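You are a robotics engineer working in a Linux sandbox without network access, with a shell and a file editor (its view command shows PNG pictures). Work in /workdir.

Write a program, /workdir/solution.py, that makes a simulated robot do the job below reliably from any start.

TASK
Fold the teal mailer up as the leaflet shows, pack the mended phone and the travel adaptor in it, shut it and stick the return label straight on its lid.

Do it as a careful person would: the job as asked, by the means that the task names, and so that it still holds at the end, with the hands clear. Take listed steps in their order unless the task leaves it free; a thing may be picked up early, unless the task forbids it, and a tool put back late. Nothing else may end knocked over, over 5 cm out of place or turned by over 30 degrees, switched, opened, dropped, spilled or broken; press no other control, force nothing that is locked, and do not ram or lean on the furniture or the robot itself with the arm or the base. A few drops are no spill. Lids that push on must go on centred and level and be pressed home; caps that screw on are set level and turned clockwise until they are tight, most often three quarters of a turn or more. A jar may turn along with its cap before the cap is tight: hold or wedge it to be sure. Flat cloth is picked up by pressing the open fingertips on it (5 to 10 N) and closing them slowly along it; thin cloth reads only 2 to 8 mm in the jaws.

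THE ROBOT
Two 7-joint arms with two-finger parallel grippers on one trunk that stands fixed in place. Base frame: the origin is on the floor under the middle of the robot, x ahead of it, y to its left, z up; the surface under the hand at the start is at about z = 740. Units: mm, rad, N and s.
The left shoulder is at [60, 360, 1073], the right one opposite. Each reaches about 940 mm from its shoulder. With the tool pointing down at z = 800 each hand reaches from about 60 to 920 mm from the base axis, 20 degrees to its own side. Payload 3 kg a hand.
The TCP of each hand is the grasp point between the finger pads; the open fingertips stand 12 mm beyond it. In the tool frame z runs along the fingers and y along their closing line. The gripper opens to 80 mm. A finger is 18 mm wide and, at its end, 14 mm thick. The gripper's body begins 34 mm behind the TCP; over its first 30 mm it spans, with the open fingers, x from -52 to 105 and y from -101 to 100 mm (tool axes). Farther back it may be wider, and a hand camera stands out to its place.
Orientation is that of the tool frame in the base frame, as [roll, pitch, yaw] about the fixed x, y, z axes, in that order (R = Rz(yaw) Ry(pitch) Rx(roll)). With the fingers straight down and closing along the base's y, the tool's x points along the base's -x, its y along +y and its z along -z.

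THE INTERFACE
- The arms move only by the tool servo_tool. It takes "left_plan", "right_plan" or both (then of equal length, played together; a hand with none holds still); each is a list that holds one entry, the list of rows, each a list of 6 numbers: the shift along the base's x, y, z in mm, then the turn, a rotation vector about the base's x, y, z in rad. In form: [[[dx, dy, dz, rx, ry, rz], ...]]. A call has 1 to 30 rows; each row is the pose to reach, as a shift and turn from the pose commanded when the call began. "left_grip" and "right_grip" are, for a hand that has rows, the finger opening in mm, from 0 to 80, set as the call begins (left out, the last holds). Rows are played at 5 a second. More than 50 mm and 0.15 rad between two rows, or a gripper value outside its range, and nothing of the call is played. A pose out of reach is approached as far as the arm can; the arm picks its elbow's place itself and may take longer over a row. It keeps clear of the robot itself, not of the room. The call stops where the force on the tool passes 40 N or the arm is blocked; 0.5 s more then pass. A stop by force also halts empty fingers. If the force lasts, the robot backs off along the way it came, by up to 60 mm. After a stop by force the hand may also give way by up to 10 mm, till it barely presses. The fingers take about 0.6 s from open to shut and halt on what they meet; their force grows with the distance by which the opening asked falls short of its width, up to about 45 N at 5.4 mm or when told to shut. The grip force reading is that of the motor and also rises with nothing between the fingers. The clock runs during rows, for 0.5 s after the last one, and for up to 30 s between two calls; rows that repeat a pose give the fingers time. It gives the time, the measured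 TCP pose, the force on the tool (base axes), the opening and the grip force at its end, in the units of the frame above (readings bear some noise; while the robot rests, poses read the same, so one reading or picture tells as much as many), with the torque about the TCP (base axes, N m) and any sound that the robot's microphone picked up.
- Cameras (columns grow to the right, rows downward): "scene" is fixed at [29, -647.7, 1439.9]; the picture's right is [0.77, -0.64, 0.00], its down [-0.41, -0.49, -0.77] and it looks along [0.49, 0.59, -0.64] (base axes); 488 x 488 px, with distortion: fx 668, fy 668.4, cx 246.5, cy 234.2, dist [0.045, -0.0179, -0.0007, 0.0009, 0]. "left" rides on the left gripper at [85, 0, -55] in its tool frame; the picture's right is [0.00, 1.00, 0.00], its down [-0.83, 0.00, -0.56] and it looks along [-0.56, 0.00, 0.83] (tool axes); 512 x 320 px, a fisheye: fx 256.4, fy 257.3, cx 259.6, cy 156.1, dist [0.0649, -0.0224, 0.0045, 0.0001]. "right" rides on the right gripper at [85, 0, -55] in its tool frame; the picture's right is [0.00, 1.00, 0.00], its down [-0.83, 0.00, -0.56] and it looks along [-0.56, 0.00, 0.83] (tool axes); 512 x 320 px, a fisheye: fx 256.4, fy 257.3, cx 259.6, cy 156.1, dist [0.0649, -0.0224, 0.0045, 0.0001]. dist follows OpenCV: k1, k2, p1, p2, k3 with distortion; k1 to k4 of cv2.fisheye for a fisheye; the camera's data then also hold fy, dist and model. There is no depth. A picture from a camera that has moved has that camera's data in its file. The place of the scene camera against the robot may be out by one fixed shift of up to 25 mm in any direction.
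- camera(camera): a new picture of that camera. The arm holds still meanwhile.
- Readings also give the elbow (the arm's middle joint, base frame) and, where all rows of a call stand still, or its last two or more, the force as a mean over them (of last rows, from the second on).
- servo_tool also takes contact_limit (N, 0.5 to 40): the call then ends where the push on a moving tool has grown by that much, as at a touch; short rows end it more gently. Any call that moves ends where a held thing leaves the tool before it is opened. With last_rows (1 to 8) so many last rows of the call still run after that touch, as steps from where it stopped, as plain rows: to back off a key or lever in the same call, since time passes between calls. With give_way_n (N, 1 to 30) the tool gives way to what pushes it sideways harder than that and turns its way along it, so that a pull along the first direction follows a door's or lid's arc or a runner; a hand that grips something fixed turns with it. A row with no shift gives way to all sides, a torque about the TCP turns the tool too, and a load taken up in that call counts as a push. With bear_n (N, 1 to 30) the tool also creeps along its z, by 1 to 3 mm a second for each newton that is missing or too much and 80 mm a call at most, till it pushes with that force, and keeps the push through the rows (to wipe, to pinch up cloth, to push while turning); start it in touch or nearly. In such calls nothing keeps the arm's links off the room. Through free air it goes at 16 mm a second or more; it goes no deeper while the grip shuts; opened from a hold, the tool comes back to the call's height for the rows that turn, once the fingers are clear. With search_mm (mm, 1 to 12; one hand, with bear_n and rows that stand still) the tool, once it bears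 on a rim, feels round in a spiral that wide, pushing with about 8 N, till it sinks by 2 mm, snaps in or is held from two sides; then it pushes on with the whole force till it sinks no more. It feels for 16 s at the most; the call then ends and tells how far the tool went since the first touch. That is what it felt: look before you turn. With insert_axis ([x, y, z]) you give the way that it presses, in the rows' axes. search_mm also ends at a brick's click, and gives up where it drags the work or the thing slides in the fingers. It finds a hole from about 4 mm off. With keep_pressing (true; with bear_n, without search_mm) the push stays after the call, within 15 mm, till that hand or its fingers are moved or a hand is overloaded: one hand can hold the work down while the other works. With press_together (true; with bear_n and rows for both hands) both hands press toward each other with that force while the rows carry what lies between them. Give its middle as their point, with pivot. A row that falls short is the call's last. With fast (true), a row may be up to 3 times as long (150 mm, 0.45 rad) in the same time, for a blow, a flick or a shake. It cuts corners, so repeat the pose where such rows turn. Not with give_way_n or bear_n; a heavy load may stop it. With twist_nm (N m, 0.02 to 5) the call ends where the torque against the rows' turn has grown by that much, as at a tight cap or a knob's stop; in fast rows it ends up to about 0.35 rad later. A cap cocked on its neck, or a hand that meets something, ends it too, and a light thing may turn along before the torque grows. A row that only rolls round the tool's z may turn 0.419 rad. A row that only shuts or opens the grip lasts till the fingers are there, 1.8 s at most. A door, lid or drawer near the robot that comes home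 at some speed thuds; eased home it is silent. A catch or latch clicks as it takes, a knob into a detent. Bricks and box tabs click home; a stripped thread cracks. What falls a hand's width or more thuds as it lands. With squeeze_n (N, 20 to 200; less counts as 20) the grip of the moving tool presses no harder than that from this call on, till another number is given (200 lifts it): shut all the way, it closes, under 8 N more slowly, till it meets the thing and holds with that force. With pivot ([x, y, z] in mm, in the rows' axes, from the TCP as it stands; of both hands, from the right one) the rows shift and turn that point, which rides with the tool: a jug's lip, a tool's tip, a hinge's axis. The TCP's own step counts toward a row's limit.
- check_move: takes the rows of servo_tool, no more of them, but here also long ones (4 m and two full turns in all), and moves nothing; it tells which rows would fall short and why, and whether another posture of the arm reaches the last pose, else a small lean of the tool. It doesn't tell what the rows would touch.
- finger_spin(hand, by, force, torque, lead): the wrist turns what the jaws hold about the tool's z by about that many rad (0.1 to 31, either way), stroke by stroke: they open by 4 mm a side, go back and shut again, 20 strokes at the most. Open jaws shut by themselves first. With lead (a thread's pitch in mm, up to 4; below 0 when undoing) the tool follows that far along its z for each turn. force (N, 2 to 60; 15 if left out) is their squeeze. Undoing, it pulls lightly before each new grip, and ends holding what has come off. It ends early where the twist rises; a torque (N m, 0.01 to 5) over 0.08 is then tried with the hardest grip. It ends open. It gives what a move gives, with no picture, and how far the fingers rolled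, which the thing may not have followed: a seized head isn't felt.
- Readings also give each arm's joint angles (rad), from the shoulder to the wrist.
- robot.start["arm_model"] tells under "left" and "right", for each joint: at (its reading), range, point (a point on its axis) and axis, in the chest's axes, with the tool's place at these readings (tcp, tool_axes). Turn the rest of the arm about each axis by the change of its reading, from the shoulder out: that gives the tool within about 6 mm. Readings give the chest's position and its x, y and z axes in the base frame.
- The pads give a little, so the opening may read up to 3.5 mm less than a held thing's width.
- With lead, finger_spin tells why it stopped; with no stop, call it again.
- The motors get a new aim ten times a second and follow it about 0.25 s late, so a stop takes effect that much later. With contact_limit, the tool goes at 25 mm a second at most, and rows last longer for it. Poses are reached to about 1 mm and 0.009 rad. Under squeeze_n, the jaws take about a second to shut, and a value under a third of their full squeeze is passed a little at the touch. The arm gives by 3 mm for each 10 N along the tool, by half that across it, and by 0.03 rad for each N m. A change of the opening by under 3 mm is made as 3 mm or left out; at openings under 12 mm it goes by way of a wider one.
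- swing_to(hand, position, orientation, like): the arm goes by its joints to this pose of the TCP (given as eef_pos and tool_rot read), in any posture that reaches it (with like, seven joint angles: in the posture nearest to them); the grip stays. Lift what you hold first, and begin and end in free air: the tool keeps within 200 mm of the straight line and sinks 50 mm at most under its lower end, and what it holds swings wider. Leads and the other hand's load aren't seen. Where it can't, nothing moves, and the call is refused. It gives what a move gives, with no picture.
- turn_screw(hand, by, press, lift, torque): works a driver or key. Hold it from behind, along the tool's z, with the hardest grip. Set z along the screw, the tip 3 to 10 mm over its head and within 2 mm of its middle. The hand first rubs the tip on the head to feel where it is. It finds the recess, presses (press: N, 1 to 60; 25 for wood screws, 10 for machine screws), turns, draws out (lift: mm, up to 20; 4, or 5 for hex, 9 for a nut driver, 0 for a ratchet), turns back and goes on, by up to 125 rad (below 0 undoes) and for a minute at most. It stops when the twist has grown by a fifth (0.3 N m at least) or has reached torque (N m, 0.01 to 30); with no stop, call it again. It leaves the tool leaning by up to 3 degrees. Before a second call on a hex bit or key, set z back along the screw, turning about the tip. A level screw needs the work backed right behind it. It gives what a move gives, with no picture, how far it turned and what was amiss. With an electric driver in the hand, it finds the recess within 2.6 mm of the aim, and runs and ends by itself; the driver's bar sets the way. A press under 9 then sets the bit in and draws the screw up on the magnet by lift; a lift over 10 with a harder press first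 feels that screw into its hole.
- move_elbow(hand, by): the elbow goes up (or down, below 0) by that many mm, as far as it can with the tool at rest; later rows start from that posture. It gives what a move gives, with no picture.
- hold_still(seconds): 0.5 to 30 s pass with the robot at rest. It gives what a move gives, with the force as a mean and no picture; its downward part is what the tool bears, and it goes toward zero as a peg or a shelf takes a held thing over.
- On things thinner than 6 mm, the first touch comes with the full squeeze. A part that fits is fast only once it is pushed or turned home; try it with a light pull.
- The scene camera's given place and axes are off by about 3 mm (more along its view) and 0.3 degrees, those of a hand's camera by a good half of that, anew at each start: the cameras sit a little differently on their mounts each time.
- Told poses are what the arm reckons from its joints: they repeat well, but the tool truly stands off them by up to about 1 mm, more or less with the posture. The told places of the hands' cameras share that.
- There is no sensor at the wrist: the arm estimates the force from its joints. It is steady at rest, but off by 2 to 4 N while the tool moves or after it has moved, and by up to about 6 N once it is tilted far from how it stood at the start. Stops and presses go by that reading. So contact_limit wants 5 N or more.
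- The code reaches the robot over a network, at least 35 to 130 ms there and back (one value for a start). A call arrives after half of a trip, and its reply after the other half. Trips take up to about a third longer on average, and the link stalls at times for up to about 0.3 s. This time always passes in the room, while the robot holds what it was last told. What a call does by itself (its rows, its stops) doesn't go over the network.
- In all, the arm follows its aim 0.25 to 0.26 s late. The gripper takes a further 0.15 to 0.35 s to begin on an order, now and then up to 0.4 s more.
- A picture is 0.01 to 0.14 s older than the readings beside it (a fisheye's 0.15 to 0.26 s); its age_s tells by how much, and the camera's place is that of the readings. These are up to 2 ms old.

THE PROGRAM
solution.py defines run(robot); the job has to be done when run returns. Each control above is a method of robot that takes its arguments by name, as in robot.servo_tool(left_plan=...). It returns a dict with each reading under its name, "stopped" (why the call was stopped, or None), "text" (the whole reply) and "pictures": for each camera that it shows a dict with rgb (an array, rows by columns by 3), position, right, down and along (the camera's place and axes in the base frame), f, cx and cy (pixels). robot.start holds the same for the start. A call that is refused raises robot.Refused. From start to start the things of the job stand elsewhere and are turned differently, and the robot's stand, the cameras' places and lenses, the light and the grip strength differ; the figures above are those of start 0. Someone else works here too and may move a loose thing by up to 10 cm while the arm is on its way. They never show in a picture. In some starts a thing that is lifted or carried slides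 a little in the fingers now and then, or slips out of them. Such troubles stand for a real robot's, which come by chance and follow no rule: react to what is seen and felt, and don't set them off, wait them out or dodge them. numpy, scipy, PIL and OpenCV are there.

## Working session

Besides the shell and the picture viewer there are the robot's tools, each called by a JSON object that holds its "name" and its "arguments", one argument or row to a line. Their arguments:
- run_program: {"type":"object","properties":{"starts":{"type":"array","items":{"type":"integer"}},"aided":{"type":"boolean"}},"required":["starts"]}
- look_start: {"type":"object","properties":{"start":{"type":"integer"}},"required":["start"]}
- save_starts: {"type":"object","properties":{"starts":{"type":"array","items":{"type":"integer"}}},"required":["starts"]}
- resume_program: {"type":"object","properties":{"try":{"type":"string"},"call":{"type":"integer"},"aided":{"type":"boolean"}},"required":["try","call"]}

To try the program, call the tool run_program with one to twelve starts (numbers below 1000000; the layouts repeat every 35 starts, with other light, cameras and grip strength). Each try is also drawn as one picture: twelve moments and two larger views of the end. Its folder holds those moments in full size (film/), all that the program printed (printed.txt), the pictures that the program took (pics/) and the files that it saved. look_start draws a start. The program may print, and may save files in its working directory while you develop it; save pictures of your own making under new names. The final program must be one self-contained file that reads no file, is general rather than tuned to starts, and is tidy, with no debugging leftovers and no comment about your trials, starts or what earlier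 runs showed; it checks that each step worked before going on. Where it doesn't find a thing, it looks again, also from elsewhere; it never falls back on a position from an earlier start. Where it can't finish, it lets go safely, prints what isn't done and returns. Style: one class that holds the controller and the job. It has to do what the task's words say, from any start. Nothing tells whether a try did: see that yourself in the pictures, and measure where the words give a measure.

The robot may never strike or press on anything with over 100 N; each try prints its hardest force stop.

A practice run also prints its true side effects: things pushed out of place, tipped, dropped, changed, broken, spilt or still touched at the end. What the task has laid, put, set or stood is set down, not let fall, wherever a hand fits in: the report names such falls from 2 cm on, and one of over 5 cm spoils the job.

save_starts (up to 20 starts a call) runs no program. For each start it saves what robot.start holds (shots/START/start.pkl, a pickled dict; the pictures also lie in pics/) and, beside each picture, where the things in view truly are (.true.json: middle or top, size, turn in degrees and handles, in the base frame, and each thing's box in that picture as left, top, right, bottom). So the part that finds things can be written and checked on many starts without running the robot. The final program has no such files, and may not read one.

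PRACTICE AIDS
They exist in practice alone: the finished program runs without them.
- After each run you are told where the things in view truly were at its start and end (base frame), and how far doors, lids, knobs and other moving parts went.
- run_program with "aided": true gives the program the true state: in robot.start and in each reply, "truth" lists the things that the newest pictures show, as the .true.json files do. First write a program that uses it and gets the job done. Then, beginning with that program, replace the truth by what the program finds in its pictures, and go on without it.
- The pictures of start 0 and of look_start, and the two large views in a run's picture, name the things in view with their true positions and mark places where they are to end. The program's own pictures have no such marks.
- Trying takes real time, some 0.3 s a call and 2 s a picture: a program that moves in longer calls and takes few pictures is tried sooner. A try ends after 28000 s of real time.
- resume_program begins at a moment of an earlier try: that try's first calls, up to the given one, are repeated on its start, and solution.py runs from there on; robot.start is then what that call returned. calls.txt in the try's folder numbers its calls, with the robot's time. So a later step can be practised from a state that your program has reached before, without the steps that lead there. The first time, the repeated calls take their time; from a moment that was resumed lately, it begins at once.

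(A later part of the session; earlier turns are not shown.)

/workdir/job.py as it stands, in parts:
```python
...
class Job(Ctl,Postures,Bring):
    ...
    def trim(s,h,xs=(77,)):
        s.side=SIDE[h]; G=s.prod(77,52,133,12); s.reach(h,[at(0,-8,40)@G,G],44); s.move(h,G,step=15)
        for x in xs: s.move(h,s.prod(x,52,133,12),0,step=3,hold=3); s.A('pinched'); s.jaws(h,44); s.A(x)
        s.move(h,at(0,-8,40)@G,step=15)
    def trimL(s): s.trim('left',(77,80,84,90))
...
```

```bash
cd /workdir && ls && wc -l ctl.py arms.py bring.py job.py mk.py && cat job.py
```

```text
arms.py
bring.py
clr.py
ctl.py
dev.py
devlib.py
e1.py
e2.py
e3.py
e4.py
e5.py
fitc.py
g1.py
jl.py
job.py
job_D.py
job_h2.py
job_keep.py
job_s7a.py
job_s7b.py
job_s8a.py
job_tent.py
job_v1.py
kin.py
lg.py
lib0.py
loc.py
mk.py
mom.py
mont.py
o.sh
off.py
oo.sh
pics
runs
shots
sim.py
solution.py
start0
t1.py
t2.py
t3.py
t4.py
t5.py
t6.py
t7.py
t8.py
t9.py
truth.py
v
vis.py
   86 ctl.py
   44 arms.py
   44 bring.py
  176 job.py
   23 mk.py
  373 total
FRONT=at(0,-51.5,1.5)@rz(180)
def panel(C,x,a,r,cam,lean=0): return C@rx(a)@at(x,r,0)@rx(-90)@ry(lean)@tool(cam)
def tipped(b): return at(0,51.5,1.5)@rx(-b)@at(0,-51.5,-1.5)
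SWING=[(10,84,2),(20,78,2),(32,68,3),(45,57,3),(58,46,4),(70,36,4),(82,26,4),(95,15,4),(108,5,4)]
PRESS=[(118,1,14),(128,0,22),(139,0,29)]
class Job(Ctl,Postures,Bring):
    edge=380; wy=100; verbose=False
    cams=('scene',)
    def A(s,tag='',cam=None):
        if s.local or s.verbose: s.ang(*([cam] if cam else s.cams),tag=str(tag)+' '+' '.join(f"{h[0]}F{np.linalg.norm(s.last[h+'_ft_force']):.0f}w{s.last[h+'_width']:.0f}" for h in SIDE))
    def move(s,h,T,w=None,**kw): return s.go(**{h:T},grip={} if w is None else {h:w},**kw)
    def jaws(s,h,w,hold=3): return s.go(grip={h:w},hold=hold)
    def up(s,h,dz,w=None): s.move(h,at(0,0,dz)@s.here(h),w)
    def back(s,h,d,w=None): s.move(h,s.here(h)@at(0,0,-d),w)
    def home(s,h): s.reach(h,[inv(s.box)@at(540,-SIDE[h]*300+s.wy/2,980)@tool(180)])
    def sense(s,cam='scene'): s.ang(cam,tag='sense'); s.frame()
    def setup(s):
        s.edge,s.wy=397,68; s.frame(); P=lambda n:at(*s.th[n]['centre'][:2],740)@rz(s.th[n]['yaw'])
        s.things={'feeder':(P('return label')@at(0,39,0),V(60,72),True),'phone':(P('mended phone'),V(29,60),False),'adaptor':(P('travel adaptor'),V(21,23),False)}
        for k in range(4):
            if np.abs(s.box-at(s.edge+79,s.wy,740)@rz(-90)).max()>0.05: s.slide(*s.stroke()); s.A('slid')
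        s.home('right')
    def pin(s,h,T,force=16):
        P=lambda z:at(0,0,z)@T; s.reach(h,[P(9)],0)
        free=s.last[h+'_ft_force'][2]; s.move(h,P(-1.5),step=3); s.move(h,P(-1.5-np.clip((force-s.last[h+'_ft_force'][2]+free)/3,0,5)),step=1.5); s.A('pinned')
    def front(s):
        h='right'; s.pin('left',put((-70,10,0),tool(0,30),(-9,0,12))); G=lambda a:panel(FRONT,-50,a,52.5,180); R=G(45).copy(); R[:3,3]=0
        under=lambda u,z:put((FRONT@V(-50,62.5+u,z,1))[:3],R,(0,22,-10))
        s.reach(h,[under(45,60),under(45,-7),G(45),G(115)],44); s.move(h,[under(45,-7),under(2,-7)],step=20)
        s.move(h,G(45),step=10); s.jaws(h,0); s.A('shut'); s.home('left')
        s.move(h,[G(a) for a in range(49,125,5)],astep=6); s.A("bent"); s.move(h,[G(a) for a in range(120,79,-10)])
        d=at(0,50,0); s.move(h,d@G(80)); s.box=s.box@d
        s.move(h,[G(73),G(66)]); s.jaws(h,30); s.back(h,60); s.A('free'); s.home(h)
    def wall(s,side,a,x=64,lean=20,r=46): return mirror(panel(FRONT,x,a,r,0,lean),-side)
    def hold_front(s,h,G,w=66,then=[]):
        out=at(0,-14*(w>50),0)
        s.reach(h,[at(0,0,50)@out@G,G]+then,w); s.move(h,[at(0,0,-4)@out@G],step=20); s.A('round')
        s.move(h,[at(0,0,-2)@out@G,at(0,0,-1)@G],0,step=5,hold=2); s.A('held')
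    def drop_front(s,h):
        G=s.here(h); s.jaws(h,22,1); s.move(h,[at(0,-26,0)@G],step=8); s.jaws(h,50,1); s.move(h,at(0,-26,50)@G); s.sense()
    def place(s,x): return inv(s.box)@at(x,s.wy,740)@rz(-90)
    def rear(s):
        s.wy=80
        h,o='right','left'; G=lambda b,a,y=0,z=-2:at(0,y,z)@tipped(b)@s.wall(1,a); P=s.place(max(s.edge-30,430))
        s.hold_front(h,s.wall(1,88),66,[P@G(0,84)]+[P@G(*w) for w in SWING+PRESS]); s.move(h,P@G(0,84,0,0),step=25); s.box=s.box@P; s.A('carried')
        s.pin(o,mirror(put((45,195,0),rx(-12)@tool(0,-20),(9,0,12)),-1),20)
        s.move(h,[G(*w) for w in SWING],step=12,astep=6); s.A('swung')
        s.up(o,20); T=s.here(o); s.move(o,[at(-60,30,10)@T,at(-140,30,100)@T]); s.home(o); s.A('alone')
        s.move(h,[G(*w) for w in PRESS],step=12,astep=6); s.A('pressed')
        s.wait(9); s.box=s.box@at(0,25,0); s.move(h,[G(130,4),G(115,12),G(100,20),G(85,29,0,2),G(72,36,0,5)],step=20); s.A('eased')
        P=s.place(530); s.move(h,[P@G(b,90-0.75*b,0,5) for b in range(72,-1,-12)]+[P@G(0,91,0,-1)],step=25); s.box=s.box@P; s.A('down')
    side=1
    def wait(s,t): s.n+=1; s.last=s.r.hold_still(seconds=t)
    def tip(s,p,lean,cam=180,yaw=0): return mirror(put(p[:3],rz(yaw)@ry(lean)@tool(cam)),s.side)
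    def prod(s,x,y,z,front=0,out=0): return mirror(put((x,y,z),ry(out)@rx(front)@tool(270)),s.side)
    def ear(s,k,a):
        hinge=at(0,51.5*k,1.5)@rx(-2*(k>0))@at(84.9,0,0)@rz(-k*a)
        return mirror(hinge@put((34,0,30),ry(36)@tool(0) if k>0 else ry(3)@tool(180)),s.side)
    def crease(s,h,k):
        E=lambda a:s.ear(k,a); y=3+24*k; P=lambda x,z=28:s.prod(x,y,z,12,20)
        s.move(h,E(0),step=15); s.A('astride'); s.jaws(h,0); s.A('shut'); s.move(h,[E(a) for a in range(10,91,10)],astep=6); s.A('90')
        s.jaws(h,26); s.move(h,[P(72),P(41)],step=8,hold=25); s.A('bent'); s.move(h,[P(74),P(90,85)],step=20); s.A('up')
    def ears(s,h):
        s.side=SIDE[h]; E=s.ear
        s.reach(h,[at(0,0,55)@E(-1,0),E(-1,90),s.prod(41,-21,28,12,20)],30); s.crease(h,-1)
        s.reach(h,[at(s.side*55,0,40)@E(1,0),E(1,0),E(1,45),E(1,90),s.prod(41,27,28,12,20)],46); s.crease(h,1)
    def carry(s,h,wy): s.wy=wy; P=s.place(530); s.move(h,P@s.here(h),step=20); s.box=s.box@P
    def earsR(s): s.carry('left',140); s.ears('right')
    def earsL(s): s.ears('left')
    def let_go(s,h): s.jaws(h,30); T=s.here(h); s.move(h,[at(0,-8,30)@T,at(0,-40,70)@T]); s.sense()
    def swap(s): s.hold_front('left',s.wall(-1,90,58,17),40); s.let_go('right')
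    def scoop(s,h='right'):
        s.side=SIDE[h]; o=OTHER[h]; G=s.here(o); T=lambda x,y,z:mirror(put((x,y,z),rx(40)@tool(90)),s.side)
        s.reach(h,[T(208,-70,70),T(205,-20,30),T(131,-30,98)],0,z=900); s.go(**{h:T(208,-70,32),o:at(0,15,62)@G},step=15)
        s.move(h,[T(208,-15,30),T(206,-15,42)],step=15)
        s.go(**{h:T(203,-30,48),o:G},step=15); s.A('level')
        s.move(h,[T(195,-30,58),T(179,-30,74),T(157,-30,90),T(131,-30,98),T(104,-30,98)],step=15,hold=20); s.A('raised')
        s.move(h,[T(131,-30,98),T(165,-30,80),T(175,-85,80),T(175,-85,150)],step=25); s.sense(); s.A('free')
    def swap2(s): s.hold_front('right',s.wall(1,90,35,0),40); s.let_go('left')
    def wedge(s,a,roll,w=62):
        p=at(-88,51.5,1.5)@rx(a-90)@V(0,-38,50.8,1); return put(p[:3],rx(-roll)@mirror(ry(78)@tool(180),-1),(-9,-w/2-14,0))
    def vee(s):
        h='left'; W=s.wedge; press=dict(bear_n=20,insert_axis=[0,0,-1])
        s.reach(h,[at(-50,0,8)@W(64,16),at(0,0,8)@W(64,16),W(90,0)],62); s.move(h,at(0,0,7)@W(64,16),step=15); s.A('over')
        s.move(h,[W(64,16)]*2+[W(a,16) for a in range(66,91,2)]+[W(90,0)],step=3,astep=3,hold=3,**press); s.A('dragged')
        s.move(h,at(0,3,-1.5)@s.here(h),46,hold=6,keep_pressing=True,**press); s.A('clamped'); s.let_go('right')
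    def roll(s,h='right'):
        s.side=SIDE[h]; P=lambda x,z,out=0:s.prod(x,-10,z,4,out)
        s.reach(h,[P(225,45,35),P(131,98),P(73,64),P(85,22)],0); s.move(h,[P(195,55,35),P(165,80,28),P(135,97,14),P(106,100)],step=15); s.A('upright')
        s.move(h,[P(92,98),P(78,92),P(73,76)],step=8); s.A('over'); s.move(h,P(73,66),step=4); s.A(66)
    def loose(s,h,T,w=None,**kw):
        for k in range(3):
            try: return s.move(h,T,w,**kw)
            except Halt as e:
                if 'held thing' not in str(e): raise
    def latch(s,h='right'):
        N=lambda x,z:s.prod(x,-10,z)
        s.move(h,N(73,64),60,step=2,hold=3); s.A('open'); s.move(h,N(73,28),step=6); s.A('down')
        for w,x in((36,78),(20,82),(0,85)): s.loose(h,N(x,28),w,step=2,hold=4); s.A(w); s.fine()
    def seat(s,h='right'):
        N=lambda x,z,o=0:s.prod(x,-10,z,0,o)
        s.loose(h,N(85,28),14,hold=4); s.loose(h,N(84.5,20),step=2); s.A('touch'); s.fine(); s.loose(h,N(85,20),10,hold=5); s.A('w10'); s.fine()
        for z in(17,14,11):
            s.loose(h,N(85,z),step=1.5); click='click' in s.last['text']; s.A(z); s.fine()
        s.loose(h,N(85,22),30,hold=3); s.A('open'); s.fine(); s.up(h,70); s.A('up',h); s.fine()
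    def unvee(s):
        h='left'; T=s.pose(h); s.cmd[h]=T; T=s.here(h); s.move(h,at(0,-3,3)@T,58,hold=3); s.move(h,[at(-30,-3,12)@T,at(-60,-3,60)@T]); s.sense(); s.home('left')
    def hold2(s): s.hold_front('right',s.wall(1,90,58,17,50),40); s.carry('right',80)
    def scoopL(s): s.scoop('left')
    def rollL(s): s.roll('left')
    def latchL(s): s.latch('left')
    def seatL(s): s.seat('left')
    def open_lid(s):
        h='left'; P=lambda y,z:put((-40,y,z),ry(-8)@tool(180))
        s.reach(h,[P(-62,76),P(10,76),P(10,28)],0); s.move(h,[P(-20,76),P(10,70),P(10,28)],step=10,hold=20); s.A('back'); s.move(h,[P(10,70),P(-10,110)],step=15); s.A('open')
    def pack(s,name,G,path,width):
        h='left'
        for k in range(3):
            t=s.th[name]; P=inv(s.box)@at(*t['centre'][:2],740)@rz(t['yaw'])
            P=min((P@rz(a)@G for a in(90,270)),key=lambda T:abs(wrap(yaw_of(s.box@T)-130)))
            s.reach(h,[at(0,0,60)@P,P],80); s.move(h,P,step=15); s.jaws(h,0); s.A('shut')
            if s.last[h+'_width']>width-6: break
            s.up(h,150,80); s.ang(h,'scene',tag='again')
        s.up(h,60)
        s.reach(h,[at(0,0,70)@path[0]]+path); s.move(h,path,step=12); s.A('in'); s.jaws(h,width+3,4); s.A('free'); s.sense(h); print(inv(s.box)@np.r_[s.th[name]['centre'],1]); s.up(h,90); s.A('up')
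    def phone(s):
        G=put((-47,0,6),ry(-12)@tool(180)); Q=lambda x,z:put((x,0,z),ry(4)@tool(180))
        s.pack('mended phone',G,[Q(-72,88),Q(-50,74),Q(-50,37)],57)
    def adaptor(s):
        s.pack('travel adaptor',put((0,0,13),tool(180)),[put((-35,11,z),tool(180)) for z in(85,33)],46)
    def lid(s,L): return at(0,51.5,64.5)@rx(90+L)
    def hem(s,h,C,R,L0,L1,w=56):
        R=s.lid(L1)@C@R; R[:3,3]=0; front=np.sign(R[:3,1]@s.lid(L1)[:3,2])*(w/2+7)
        T=lambda L,v,d:mirror(put((s.lid(L)@C@V(0,v,d,1))[:3],R,(0,front,12)),SIDE[h])
        path=[T(L0,75,-16),T(L0,33,-16),T((L0+L1)/2,33,-5)]+[T(L1,*p) for p in((33,5),(24,22),(8,32),(-8,33),(-22,30))]
        s.reach(h,path,w); s.move(h,path[1:4],step=12); s.A('behind'); s.move(h,path[4:],step=8); s.A('over')
        s.loose(h,T(L1,-22,33),0,hold=40); s.A('squeezed')
    def wing(s,h,L0,L1):
        s.hem(h,at(76.9,58,0)@rz(-90),rz(18)@rx(-90)@tool(180),L0,L1); s.loose(h,s.here(h),64,hold=3); s.back(h,70); s.A('free')
    def trim(s,h,xs=(77,)):
        s.side=SIDE[h]; G=s.prod(77,52,133,12); s.reach(h,[at(0,-8,40)@G,G],44); s.move(h,G,step=15)
        for x in xs: s.move(h,s.prod(x,52,133,12),0,step=3,hold=3); s.A('pinched'); s.jaws(h,44); s.A(x)
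        s.move(h,at(0,-8,40)@G,step=15)
    def trimL(s): s.trim('left',(77,80,84,90))
    def trimR(s): s.trim('right')
    def wingL(s): s.wing('left',-52,-4)
    def swap3(s): s.let_go('right'); s.home('right'); s.hold_front('left',s.wall(-1,90,35,0,53),36)
    def wingR(s): s.wing('right',-35,-4)
    def hold_side(s):
        h='left'; s.home('right'); s.let_go(h); s.side=-1; G=s.prod(85,-24,42,25)
        s.reach(h,[at(0,0,45)@G,G],28); s.move(h,G,step=10); s.jaws(h,0); s.A('held')
    def ridge(s,p,lean,off): return put(p[:3],rx(lean)@ry(8)@tool(0),(0,off,12))
    def flap(s):
        h='right'; s.cams=('right','left'); G=lambda L,K,r=45:s.lid(L)@at(25,99.6,0)@rx(K)@at(0,r,0)@rx(-90)@ry(20)@tool(0)
        bend=[G(-20-0.4*K,K) for K in range(0,121,15)]
        s.reach(h,[G(-18,8,90),G(-18,8)]+bend,64); s.move(h,G(-20,4),step=15); s.jaws(h,0); s.A('shut')
        s.move(h,bend[1:],step=12,astep=5,hold=35); s.A('bent'); s.move(h,[G(-55,98),G(-35,64)],step=12,astep=5); s.jaws(h,40); s.back(h,45); s.A('free')
    def tuck(s):
        h='right'; w=64; s.fs=-np.sign(tool(0)[1,1])
        T=lambda L,K,gap=0,k=None:s.ridge(s.lid(L)@at(15,99.6,0)@rx(K)@V(0,49-11*(L+K>90),-1.5-gap,1),0,s.fs*(w/2+(13 if L+K<=90 else 1)))
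        path=[at(0,0,40)@T(-35,66,8),T(-35,66,8),T(-26,78),T(-18,90),T(-20,105),T(-25,115)]
        s.move(h,path[0],w); s.move(h,path[1:4],step=8); s.A('mid'); s.move(h,path[4:],step=6); s.A('over')
    def shut(s):
        h='right'; P=lambda L,w,lean=None,v=-27,d=0:s.ridge(s.lid(L)@V(15,99.6+v,d-1.5,1),L if lean is None else lean,-s.fs*w/2)
        T=lambda L,K:s.ridge(s.lid(L)@at(15,99.6,0)@rx(K)@V(0,36,-1.5,1),0,s.fs*33)
        s.move(h,[T(-12,122),T(-2,130)],step=5); s.A('near')
        for w in(40,22,0): s.loose(h,P(0,max(w,6),v=-29),w,step=4,hold=2); s.A(w)
        s.move(h,P(0,6),step=3); s.jaws('left',28); s.move('left',[at(0,-10,32)@s.here('left'),at(-70,-50,60)@s.here('left')],step=20); s.home('left')
        s.move(h,[P(L,6) for L in range(0,46,5)],step=10,astep=5); s.A('swung')
        s.loose(h,P(48,18,45),18,step=3,astep=3); s.A('w18'); s.loose(h,[P(L,18,45) for L in(54,60,67)],step=4); s.A(67)
        s.loose(h,P(69,32,28),32,step=4,astep=4); s.A('w32'); s.loose(h,P(70,56,5),56,step=4,astep=5); s.A('w56')
        s.loose(h,[P(L,56,0) for L in(78,86)],step=4); s.A('down'); s.loose(h,P(91,56,0),step=1.5,hold=15); s.A('pressed'); s.up(h,60); s.A('free')
    def fine(s):
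        h='right' if s.side>0 else 'left'
        print('      ',np.round([s.th[f'teal mailer {h} '+n]['now'] for n in('outer wall','wall top','inner wall')],1),s.last[h+'_width'],s.last.get(h+'_grasp_force'),(inv(s.box)@s.pose(h)@V(0,0,12,1))[:3],s.last['text'][-60:] if s.local else '')
STAGES=['setup','front','rear','earsL','swap','earsR','scoop','swap2','vee','roll','latch','seat','unvee','hold2','scoopL','rollL','latchL','seatL','open_lid','phone','adaptor','wingL','trimL','swap3','wingR','hold_side','trimR','flap','tuck','shut']
```

```bash
cd /workdir && cat ctl.py && cat mk.py
```

```text
import numpy as np, cv2, time
from scipy.spatial.transform import Rotation as Rot
np.set_printoptions(precision=1,suppress=True,linewidth=200)
D=np.pi/180
def V(*a): return np.array(a,float)
def at(x=0,y=0,z=0):
    T=np.eye(4); T[:3,3]=x,y,z; return T
def turn(v):
    T=np.eye(4); T[:3,:3]=Rot.from_rotvec(v).as_matrix(); return T
def rx(a): return turn([a*D,0,0])
def ry(a): return turn([0,a*D,0])
def rz(a): return turn([0,0,a*D])
inv=np.linalg.inv
DOWN=np.diag([-1.,1,-1,1])
def tool(cam,tilt=0): return rz(cam-180)@ry(tilt)@DOWN
def put(p,R,off=(0,0,12)): return at(*p)@R@at(*-V(*off))
def mirror(T,s): return np.diag([s,1,1,1.])@T@np.diag([1,s,1,1.])
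def sind(a): return np.sin(a*D)
def cosd(a): return np.cos(a*D)
SH={'teal mailer ':'','front wall':'F','back wall':'B','left ':'l','right ':'r','front ear':'fe','back ear':'be','outer wall':'O','wall top':'T','inner wall':'I','lid wing':'W','tuck flap':'K','lid':'L'}
LOG=[]
class Halt(Exception): pass
class Ctl:
    def __init__(s,robot):
        s.r=robot; s.last=robot.start; s.n=0; s.cmd={h:s.pose(h) for h in('left','right')}; s.box=at(0,0,740); s.th={}; s.local=type(robot).__name__=='Sim'
        s.model=robot.start.get('arm_model'); s.chest=at(*robot.start['chest position']); s.chest[:3,:3]=np.array(robot.start['chest axes']).T
        for t in robot.start.get('truth') or []: s.th[t['name']]=t
    def pose(s,h):
        T=at(*s.last[h+'_eef_pos']); T[:3,:3]=Rot.from_euler('xyz',s.last[h+'_tool_rot']).as_matrix(); return T
    def frame(s):
        m=s.th['teal mailer']; s.box=at(m['centre'][0],m['centre'][1],740)@rz(m['yaw'])
    def here(s,h): return inv(s.box)@s.cmd[h]
    def go(s,step=45,astep=8,grip={},hold=0,world=False,ease=True,**kw):
        T={h:kw.pop(h) for h in('left','right') if h in kw}
        T={h:[q if world else s.box@q for q in ([w] if isinstance(w,np.ndarray) else w)] for h,w in T.items()}
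        for h in grip: T.setdefault(h,[s.cmd[h]])
        K=max(len(w) for w in T.values()); T={h:[s.cmd[h]]+w+[w[-1]]*(K-len(w)) for h,w in T.items()}
        d={h:[(b[:3,3]-a[:3,3],Rot.from_matrix(b[:3,:3]@a[:3,:3].T).as_rotvec()) for a,b in zip(w,w[1:])] for h,w in T.items()}
        cost=np.max([[max(np.linalg.norm(p)/step,np.linalg.norm(v)/D/astep,1e-6) for p,v in w] for w in d.values()],0); cum=np.r_[0,np.cumsum(cost)]
        tail=[0.12,0.3,0.6] if ease and np.linalg.norm([w[-1][0] for w in d.values()],axis=1).max()/cost[-1]>12 else []
        left=np.r_[0,np.cumsum(tail)]; left=left[left<cum[-1]]; n=int(np.ceil(cum[-1]-left[-1]-1e-6)) or 1
        us=np.r_[np.linspace(0,cum[-1]-left[-1],n+1)[1:-1],cum[-1]-left[::-1]]; rows={h:[] for h in T}
        for u in us:
            k=min(np.searchsorted(cum,u,'right')-1,K-1); t=(u-cum[k])/cost[k]
            for h in T:
                Q=turn(d[h][k][1]*t)@T[h][k]; Q[:3,3]=T[h][k][:3,3]+d[h][k][0]*t; rows[h].append(Q)
        for h in T: rows[h]+=[rows[h][-1]]*hold
        N=len(us)+hold; i=0
        while i<N:
            m=min(N-i,20 if N-i>30 else 30); a={}
            rel=lambda h,Q:np.r_[Q[:3,3]-s.cmd[h][:3,3],Rot.from_matrix(Q[:3,:3]@s.cmd[h][:3,:3].T).as_rotvec()]
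            while m>1 and max(np.linalg.norm(rel(h,Q)[3:]) for h in T for Q in rows[h][i:i+m])>2.9: m-=1
            for h in T:
                a[h+'_plan']=[[rel(h,Q).tolist() for Q in rows[h][i:i+m]]]
                if h in grip: a[h+'_grip']=grip[h]
            s.last=s.r.servo_tool(**a,**kw); s.n+=1; i+=m
            LOG.append((s.n,{h:rows[h][i-m:i] for h in T},{k:v for k,v in s.last.items() if k not in('pictures','truth','text')}))
            short='out of reach' in s.last['text']
            for h in T: s.cmd[h]=s.pose(h) if s.last['stopped'] or short or 'bear_n' in kw else rows[h][i-1]
            ex=[l[:300] for l in s.last['text'].split('\n') if l and not l.startswith(('left_','right_','chest','clock','left joints allow','right joints allow','stops so'))]
            if ex: print('   #',s.n,ex)
            if short or s.last['stopped']:
                if short or 'contact_limit' not in kw: raise Halt(s.last['stopped'])
                break
        return s.last
    def swing(s,h,T,like):
        s.n+=1; s.last=s.r.swing_to(hand=h,position=T[:3,3].tolist(),orientation=Rot.from_matrix(T[:3,:3]).as_euler('xyz').tolist(),like=list(like)); s.cmd[h]=s.pose(h)
        LOG.append((s.n,{h:[]},{k:v for k,v in s.last.items() if k not in('pictures','truth','text')}))
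        if s.last['stopped']: raise Halt(s.last['stopped'])
    def st(s,*hs,tag=''):
        R=s.box[:3,:3].T
        print(f'[{s.n}]',tag,*[x for h in hs for x in (h[0],'p',(inv(s.box)@s.pose(h))[:3,3],'e',R@(s.pose(h)-s.cmd[h])[:3,3],'F',R@s.last[h+'_ft_force'],'w',s.last[h+'_width'])])
    def ang(s,*cams,tag=''):
        seen={}
        for c in cams or ['scene']:
            s.n+=1
            for t in s.r.camera(camera=c).get('truth') or []: seen[t['name']]=t
        s.th.update(seen); o=[]
        for n,t in sorted(seen.items()):
            if 'now' in t and abs(t['now'])>1.5 and not(abs(t['now']-90)<4 and 'lid' not in n and 'flap' not in n):
                for a,b in SH.items(): n=n.replace(a,b)
                o.append(f"{n}={t['now']:.0f}")
        m=seen.get('teal mailer')
        if m: o+=['| base',str((inv(s.box)@np.r_[m['centre'],1])[:3]),f"yaw {m['yaw']:.1f} t{m['tilt']:.0f}"]
        if s.local: o+=['|',s.r.contacts()]; s.r.snap(tag)
        print(f'[{s.n}]',tag,' '.join(o))
"""python3 mk.py first last [run]  : builds solution.py for stages first..last (state from that run's folder)"""
import sys,glob,pickle,base64
first,last=sys.argv[1:3]; src=''.join(open(f).read() for f in('ctl.py','arms.py','bring.py','job.py')); state=None
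if len(sys.argv)>3:
    d=glob.glob(f'runs/{int(sys.argv[3]):03d}_*')[0]; raw=open(f'{d}/{sys.argv[4] if len(sys.argv)>4 else first}.pkl','rb').read()
    if len(sys.argv)>5: st=pickle.loads(raw); st['n']=int(sys.argv[5]); del st['cmd']; raw=pickle.dumps(st)
    state=base64.b64encode(raw).decode()
    print('resume',d.split('/')[1],'call',pickle.loads(raw)['n'])
open('solution.py','w').write(src+f'''
import pickle,base64,traceback
STATE={state!r}
def run(robot):
    b=Job(robot); b.verbose=True
    if STATE: b.__dict__.update(pickle.loads(base64.b64decode(STATE)))
    try:
        for k in range(STAGES.index({first!r}),len(STAGES)+1):
            name=STAGES[k] if k<len(STAGES) else 'end'
            pickle.dump({{n:v for n,v in b.__dict__.items() if n not in('r','last')}},open(name+'.pkl','wb'))
            if k>STAGES.index({last!r}): break
            print('==',name,b.n,round(b.last['clock'])); getattr(b,name)()
    except Halt as e: print('HALT',e,[l for l in traceback.format_exc().split('\\n') if 'line' in l][1][-30:]); b.st('left','right'); b.ang('scene')
    finally: pickle.dump(LOG,open('log.pkl','wb'))
''')
```

{"name": "resume_program", "arguments": {
  "try": "069_start33",
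  "call": 324,
  "aided": true
}}

```text
start 33: the program ran to its end; ended at 533 s after 21 calls; force stops 0; side effects: ret box front is still touched; picture: runs/071_start33/film.png
truly, at the start (base frame, mm): teal mailer middle [545.0, 33.0, 741.0], turned -99.0 degrees; mended phone middle [655.0, 378.0, 748.0], turned 86.0 degrees; teal mailer inside top [549.0, 32.0, 743.0], turned -99.0 degrees; travel adaptor middle [496.0, 517.0, 751.0], turned 148.0 degrees; return label middle [546.0, -275.0, 815.0], turned -81.0 degrees; label feeder middle [596.0, -267.0, 777.0], turned -81.0 degrees; teal mailer right lid wing middle [692.0, -92.0, 741.0], turned to 0.0 degrees (shut 90.0, open 0.0); teal mailer right back ear middle [609.0, -86.0, 741.0], turned to 0.0 degrees (shut 90.0, open 0.0); teal mailer right wall top middle [521.0, -120.0, 741.0], turned to -0.0 degrees (shut 90.0, open 0.0); teal mailer right outer wall middle [526.0, -86.0, 741.0], turned to -0.0 degrees (shut 90.0, open 0.0); teal mailer right inner wall middle [516.0, -154.0, 741.0], turned to -0.0 degrees (shut 90.0, open 0.0); teal mailer lid middle [707.0, 7.0, 741.0], turned to -0.0 degrees (shut 90.0, open 0.0); teal mailer left inner wall middle [574.0, 219.0, 741.0], turned to -0.0 degrees (shut 90.0, open 0.0); teal mailer back wall middle [627.0, 20.0, 741.0], turned to -0.0 degrees (shut 90.0, open 0.0); teal mailer left wall top middle [569.0, 186.0, 741.0], turned to -0.0 degrees (shut 90.0, open 0.0); teal mailer tuck flap middle [784.0, -5.0, 741.0], turned to -0.0 degrees (shut 90.0, open 0.0)
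truly, at the end (base frame, mm): teal mailer middle [530.0, 80.0, 742.0], turned -90.0 degrees; mended phone middle [531.0, 87.0, 752.0], turned 0.0 degrees; teal mailer inside top [534.0, 80.0, 744.0], turned -90.0 degrees; travel adaptor middle [539.0, 117.0, 770.0], turned -180.0 degrees; return label middle [546.0, -275.0, 815.0], turned -81.0 degrees; teal mailer right inner wall middle [530.0, -1.0, 775.0], turned to 89.8 degrees (shut 90.0, open 0.0); teal mailer right outer wall middle [530.0, -9.0, 775.0], turned to 89.6 degrees (shut 90.0, open 0.0); teal mailer right wall top middle [530.0, -5.0, 806.0], turned to 89.5 degrees (shut 90.0, open 0.0); teal mailer front wall middle [478.0, 80.0, 773.0], turned to 90.2 degrees (shut 90.0, open 0.0); teal mailer left lid wing middle [587.0, 159.0, 859.0], turned to 87.7 degrees (shut 90.0, open 0.0); teal mailer right back ear middle [559.0, -5.0, 773.0], turned to 89.4 degrees (shut 90.0, open 0.0); teal mailer tuck flap middle [647.0, 81.0, 915.0], turned to 0.1 degrees (shut 90.0, open 0.0); teal mailer lid middle [607.0, 81.0, 848.0], turned to -30.1 degrees (shut 90.0, open 0.0); teal mailer back wall middle [582.0, 80.0, 774.0], turned to 89.6 degrees (shut 90.0, open 0.0); teal mailer left wall top middle [530.0, 165.0, 805.0], turned to 86.7 degrees (shut 90.0, open 0.0); teal mailer left front ear middle [501.0, 165.0, 771.0], turned to 89.4 degrees (shut 90.0, open 0.0)
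truly, parts that move: teal mailer right lid wing turns from 90 (shut) to 0 (open) degrees: 0 at the start, -4.8 to 0 on the way, -4.8 at the end; teal mailer right back ear turns from 90 (shut) to 0 (open) degrees: 0 at the start, 0 to 89.5 on the way, 89.4 at the end; teal mailer right wall top turns from 90 (shut) to 0 (open) degrees: -0 at the start, -0 to 89.6 on the way, 89.5 at the end; teal mailer right outer wall turns from 90 (shut) to 0 (open) degrees: -0 at the start, -0 to 89.6 on the way, 89.6 at the end; teal mailer right inner wall turns from 90 (shut) to 0 (open) degrees: -0 at the start, -0 to 89.8 on the way, 89.8 at the end; teal mailer lid turns from 90 (shut) to 0 (open) degrees: -0 at the start, -44.1 to -0 on the way, -30.1 at the end; teal mailer left inner wall turns from 90 (shut) to 0 (open) degrees: -0 at the start, -0 to 92.6 on the way, 92.6 at the end; teal mailer back wall turns from 90 (shut) to 0 (open) degrees: -0 at the start, -0 to 91.2 on the way, 89.6 at the end
== trimL 324 507
    left margin 0.40 out 330 free 60 [-0.59, 0.19, 0.97, 2.32, -0.45, 0.55, 0.72]
[330] pinched lF3w3 rF2w3 lW=90 L=-25 | base [0. 0. 2.] yaw -90.0 t1
[332] 77 lF3w44 rF2w3 lW=90 L=-25 | base [0. 0. 2.] yaw -90.0 t1
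[334] pinched lF4w3 rF3w3 lW=90 L=-26 | base [-1. -1.  2.] yaw -89.0 t0
[336] 80 lF2w44 rF2w3 lW=89 L=-26 | base [ 0. -1.  2.] yaw -90.0 t0
[338] pinched lF3w3 rF3w3 lW=89 L=-28 | base [-2. -2.  2.] yaw -89.0 t1
[340] 84 lF2w44 rF2w3 lW=89 L=-27 | base [ 0. -1.  2.] yaw -90.0 t0
[342] pinched lF6w3 rF4w3 lW=87 L=-30 | base [-4. -2.  3.] yaw -88.0 t1
[344] 90 lF2w44 rF1w3 lW=88 L=-30 | base [0. 0. 2.] yaw -90.0 t0
```

```bash
cd /workdir && cat arms.py bring.py
```

```text
SIDE={'left':-1,'right':1}; OTHER={'left':'right','right':'left'}
def between(a,b,t):
    T=turn(Rot.from_matrix(b[:3,:3]@a[:3,:3].T).as_rotvec()*t)@a; T[:3,3]=a[:3,3]+(b-a)[:3,3]*t; return T
def apart(a,b): return np.linalg.norm((a-b)[:3,3]),np.degrees(Rot.from_matrix(b[:3,:3]@a[:3,:3].T).magnitude())
class Postures:
    def links(s,h,Q):
        m=s.model[h]; T=np.tile(s.chest,(len(Q),1,1)); P=[]; A=[]; S=np.tile(np.eye(4),(len(Q),1,1))
        for q,q0,p,a in zip(Q.T,m['at'],np.array(m['point']),np.array(m['axis'])):
            P.append(T[:,:3,:3]@p+T[:,:3,3]); A.append(T[:,:3,:3]@a)
            S[:,:3,:3]=Rot.from_rotvec(np.outer(q-q0,a)).as_matrix(); S[:,:3,3]=p-S[:,:3,:3]@p; T=T@S
        return T[:,:3,:3]@m['tcp']+T[:,:3,3],T[:,:3,:3]@np.array(m['tool_axes']).T,np.stack(P,1),np.stack(A,1)
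    def track(s,h,Q,T,rounds):
        for i in range(rounds):
            p,R,P,A=s.links(h,Q); e=np.c_[(T[:3,3]-p)/400,Rot.from_matrix(T[:3,:3]@R.swapaxes(1,2)).as_rotvec()]
            J=np.concatenate([np.cross(A,p[:,None]-P)/400,A],2); d=(J@np.linalg.solve(J.swapaxes(1,2)@J+1e-3*np.eye(6),e[...,None]))[...,0]
            Q=Q+d*np.minimum(1,0.4/(np.abs(d).max(1,keepdims=True)+1e-9))
        return Q,np.linalg.norm(e,axis=1)
    def balls(s,h,Q):
        p,R,P,A=s.links(h,Q); e,w,z=P[:,3],P[:,4],R[:,:,2]
        return np.stack([e,(e+w)/2,(e+3*w)/4,w,w-70*A[:,5],w-45*A[:,5]+(e-w)/3,p-235*z,p-150*z],1)
    def postures(s,h,path):
        low,high=np.array(s.model[h]['range']).T; now=np.array(s.last[h+'_joint angles']); rng=np.random.default_rng(0)
        Q=np.vstack([now,V(0.3,0.2,0.1,2.2,0,0.7,-0.7)+rng.normal(0,1,(150,7))*V(1,.6,1,.2,.9,.5,1.6)]); Q=s.track(h,Q,path[0],30)[0]
        Q=Q0=(Q-(low+high)/2+np.pi)%(2*np.pi)-np.pi+(low+high)/2; margin=np.full(len(Q),0.4); out=np.full(len(Q),330.); free=np.full(len(Q),60.)
        other=s.balls(OTHER[h],np.array([s.last[OTHER[h]+'_joint angles']]))[0]
        for a,b in zip(path[:1]+path,path):
            d,t=apart(a,b); n=int(max(d/40,t/8))+1
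            for k in range(n):
                Q,miss=s.track(h,Q,between(a,b,(k+1)/n),3); B=s.balls(h,Q); elbow=B[:,0]; room=np.minimum(Q-low-0.35*np.eye(7)[3],high-Q)
                margin=np.minimum(margin,room.min(1)-20*np.maximum(miss-0.005,0)); y=-SIDE[h]*elbow[:,1]
                out=np.min([out,y,880-y,elbow[:,2]-850],0)
                free=np.min([free,np.linalg.norm(B[:,:,None]-other,axis=3).min((1,2))-110,B[:,:6,2].min(1)-805],0)
        score=margin+out/600+free/100-0.03*np.linalg.norm(Q0-now,axis=1); order=np.argsort(-score)
        s.note=f'{h} margin {margin[order[0]]:.2f} out {out[order[0]]:.0f} free {free[order[0]]:.0f} {np.round(Q0[order[0]],2).tolist()}'
        return Q0[order]
    def rise(s,h,z=950):
        if s.cmd[h][2,3]<z-1: s.move(h,at(0,0,z-s.cmd[h][2,3])@s.cmd[h],world=True)
    def reach(s,h,path,w=None,z=950):
        path=[s.box@T for T in path]; top=at(0,0,max(z-path[0][2,3],0))@path[0]; s.rise(h,z)
        for out in(0,100,200):
            stage=at(0,-SIDE[h]*out,out/4)@top; Q=s.postures(h,[stage,top]+path); print('   ',s.note)
            try: s.swing(h,stage,Q[0]); break
            except s.r.Refused as e: s.n-=1; print('    refused',e)
        s.move(h,[top,path[0]],w,world=True)
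def wrap(a): return (a+180)%360-180
def yaw_of(T): return np.degrees(np.arctan2(T[1,0],T[0,0]))
def along(points,step=15):
    P=np.array(points,float); return np.vstack([np.linspace(a,b,int(np.linalg.norm(b-a)/step)+2)[:-1] for a,b in zip(P,np.roll(P,-1,0))])
HALF=[(0,-114),(86,-114),(107,-112),(132,-100),(132,-53),(151.3,-53),(151.3,-48.5),(219.5,-45.5),(219.5,45.5),(151.3,48.5),(151.3,53),(132,53),(132,100),(107,112),(85,116),(100,126),(115,141),(130,160),(130,189),(78,206),(78,214),(71.5,214),(71.5,270),(0,270)]
OUTLINE=along(HALF+[(-x,y) for x,y in HALF[-2:0:-1]])
HAND=np.vstack([along([(-28,-102),(28,-102),(28,102),(-28,102)],25),along([(28,-20),(107,-20),(107,20),(28,20)],25)])
MID=at(0,42,0)
def spread(T,P): return P@np.swapaxes(T[...,:2,:2],-1,-2)+T[...,None,:2,3]
def gap(P,T,half):
    q=np.abs((P-T[:2,3])@T[:2,:2])-half
    return np.linalg.norm(np.maximum(q,0),axis=-1)+np.minimum(q.max(-1),0)
def nook(x,y,cam,slack,z=0):
    hx,hy=(8.8,13) if cam%180==0 else (13,8.8)
    return put((x+np.sign(x)*(hx+slack),y+np.sign(y)*(hy+slack),z),tool(cam))
class Bring:
    def stroke(s):
        a=s.box@MID; goal=V(s.edge+121,s.wy); spot=goal+[65,0]; rest=wrap(-90-yaw_of(a)); here=a[:2,3]; best=None
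        turns={rest if abs(rest)<100 else 0}|{d*k for d in(np.sign(rest),) for k in range(0,100,15) if k<abs(rest)}
        ends=[goal,spot,here,(here+spot)/2]+[spot+d for d in((-30,0),(25,0),(0,40),(-30,40))]
        cost=lambda t,e:abs(rest-t)+(0.1*np.linalg.norm(e-goal) if abs(rest-t)<1e-6 else 15+0.1*np.linalg.norm(e-spot))
        for t,e in sorted(((t,e) for t in turns for e in ends),key=lambda c:cost(*c)):
            if abs(t)+np.linalg.norm(e-here)<1e-6: continue
            P=np.array([at(*(e-here)*u)@a@rz(t*u)@inv(MID) for u in np.linspace(0,1,9)]); O=spread(P,OUTLINE)
            if any((g:=gap(O,T,half).min(1)).min()<min(8,g[0]-1) for T,half,tall in s.things.values()): continue
            for side in(1,-1):
                for far in((-132,53),(-78,206)):
                    pair=sorted([(side*132,-53),(side*far[0],far[1])],key=lambda c:-(P[4]@V(*c,0,1))[1]); plan={}; tips=[]; worth=0
                    for h,c in zip(('left','right'),pair):
                        ways=[]
                        for cam in(0,90,180,270):
                            G=P@nook(*c,cam,6); p=G[:,:2,3]; az=(yaw_of(P[4])+cam)%360+V(-t,t)/2; d=np.linalg.norm(p-[60,-360*SIDE[h]],axis=1)
                            if np.abs(az-180-20*SIDE[h]).max()>100 or d.max()>790 or d.min()<340 or p[:,0].min()<s.edge: continue
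                            if any(gap(spread(G,HAND) if tall else p,T,half).min()<(10 if tall else 26) for T,half,tall in s.things.values()): continue
                            ways.append((np.abs(az-180-10*SIDE[h]).max(),cam))
                        if ways: plan[h]=(*c,min(ways)[1]); tips.append(p)
                    if len(plan)==2 and (worth:=(tips[0]-tips[1])[:,1].min())>130 and (best is None or worth>best[0]): best=worth,plan,P
            if best: return best[1:]
    def slide(s,plan,P):
        low={h:0 for h in plan}; G=lambda slack,z:{h:nook(*c,slack,z+low[h]) for h,c in plan.items()}
        s.go(**G(7,120),grip={'left':0,'right':0}); s.go(**G(7,8)); s.go(**G(7,-0.7),step=2.5)
        low={h:s.pose(h)[2,3]-752 for h in plan}; s.go(**G(7,1)); s.go(**G(1,1),step=4)
        s.go(**{h:[p@g for p in P] for h,g in G(1,1).items()},world=True,step=20,astep=6); s.box=P[-1]
        s.go(**{h:[G(5,2)[h],G(5,120)[h]] for h in plan})
```

```bash
cd /workdir && python3 - <<'E'
s=open('job.py').read()
s=s.replace("def trimL(s): s.trim('left',(77,80,84,90))","def trimL(s): s.trim('left')")
open('job.py','w').write(s)
E
python3 mk.py trimL shut 69 swap3
```

```text
resume 069_start33 call 324
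```

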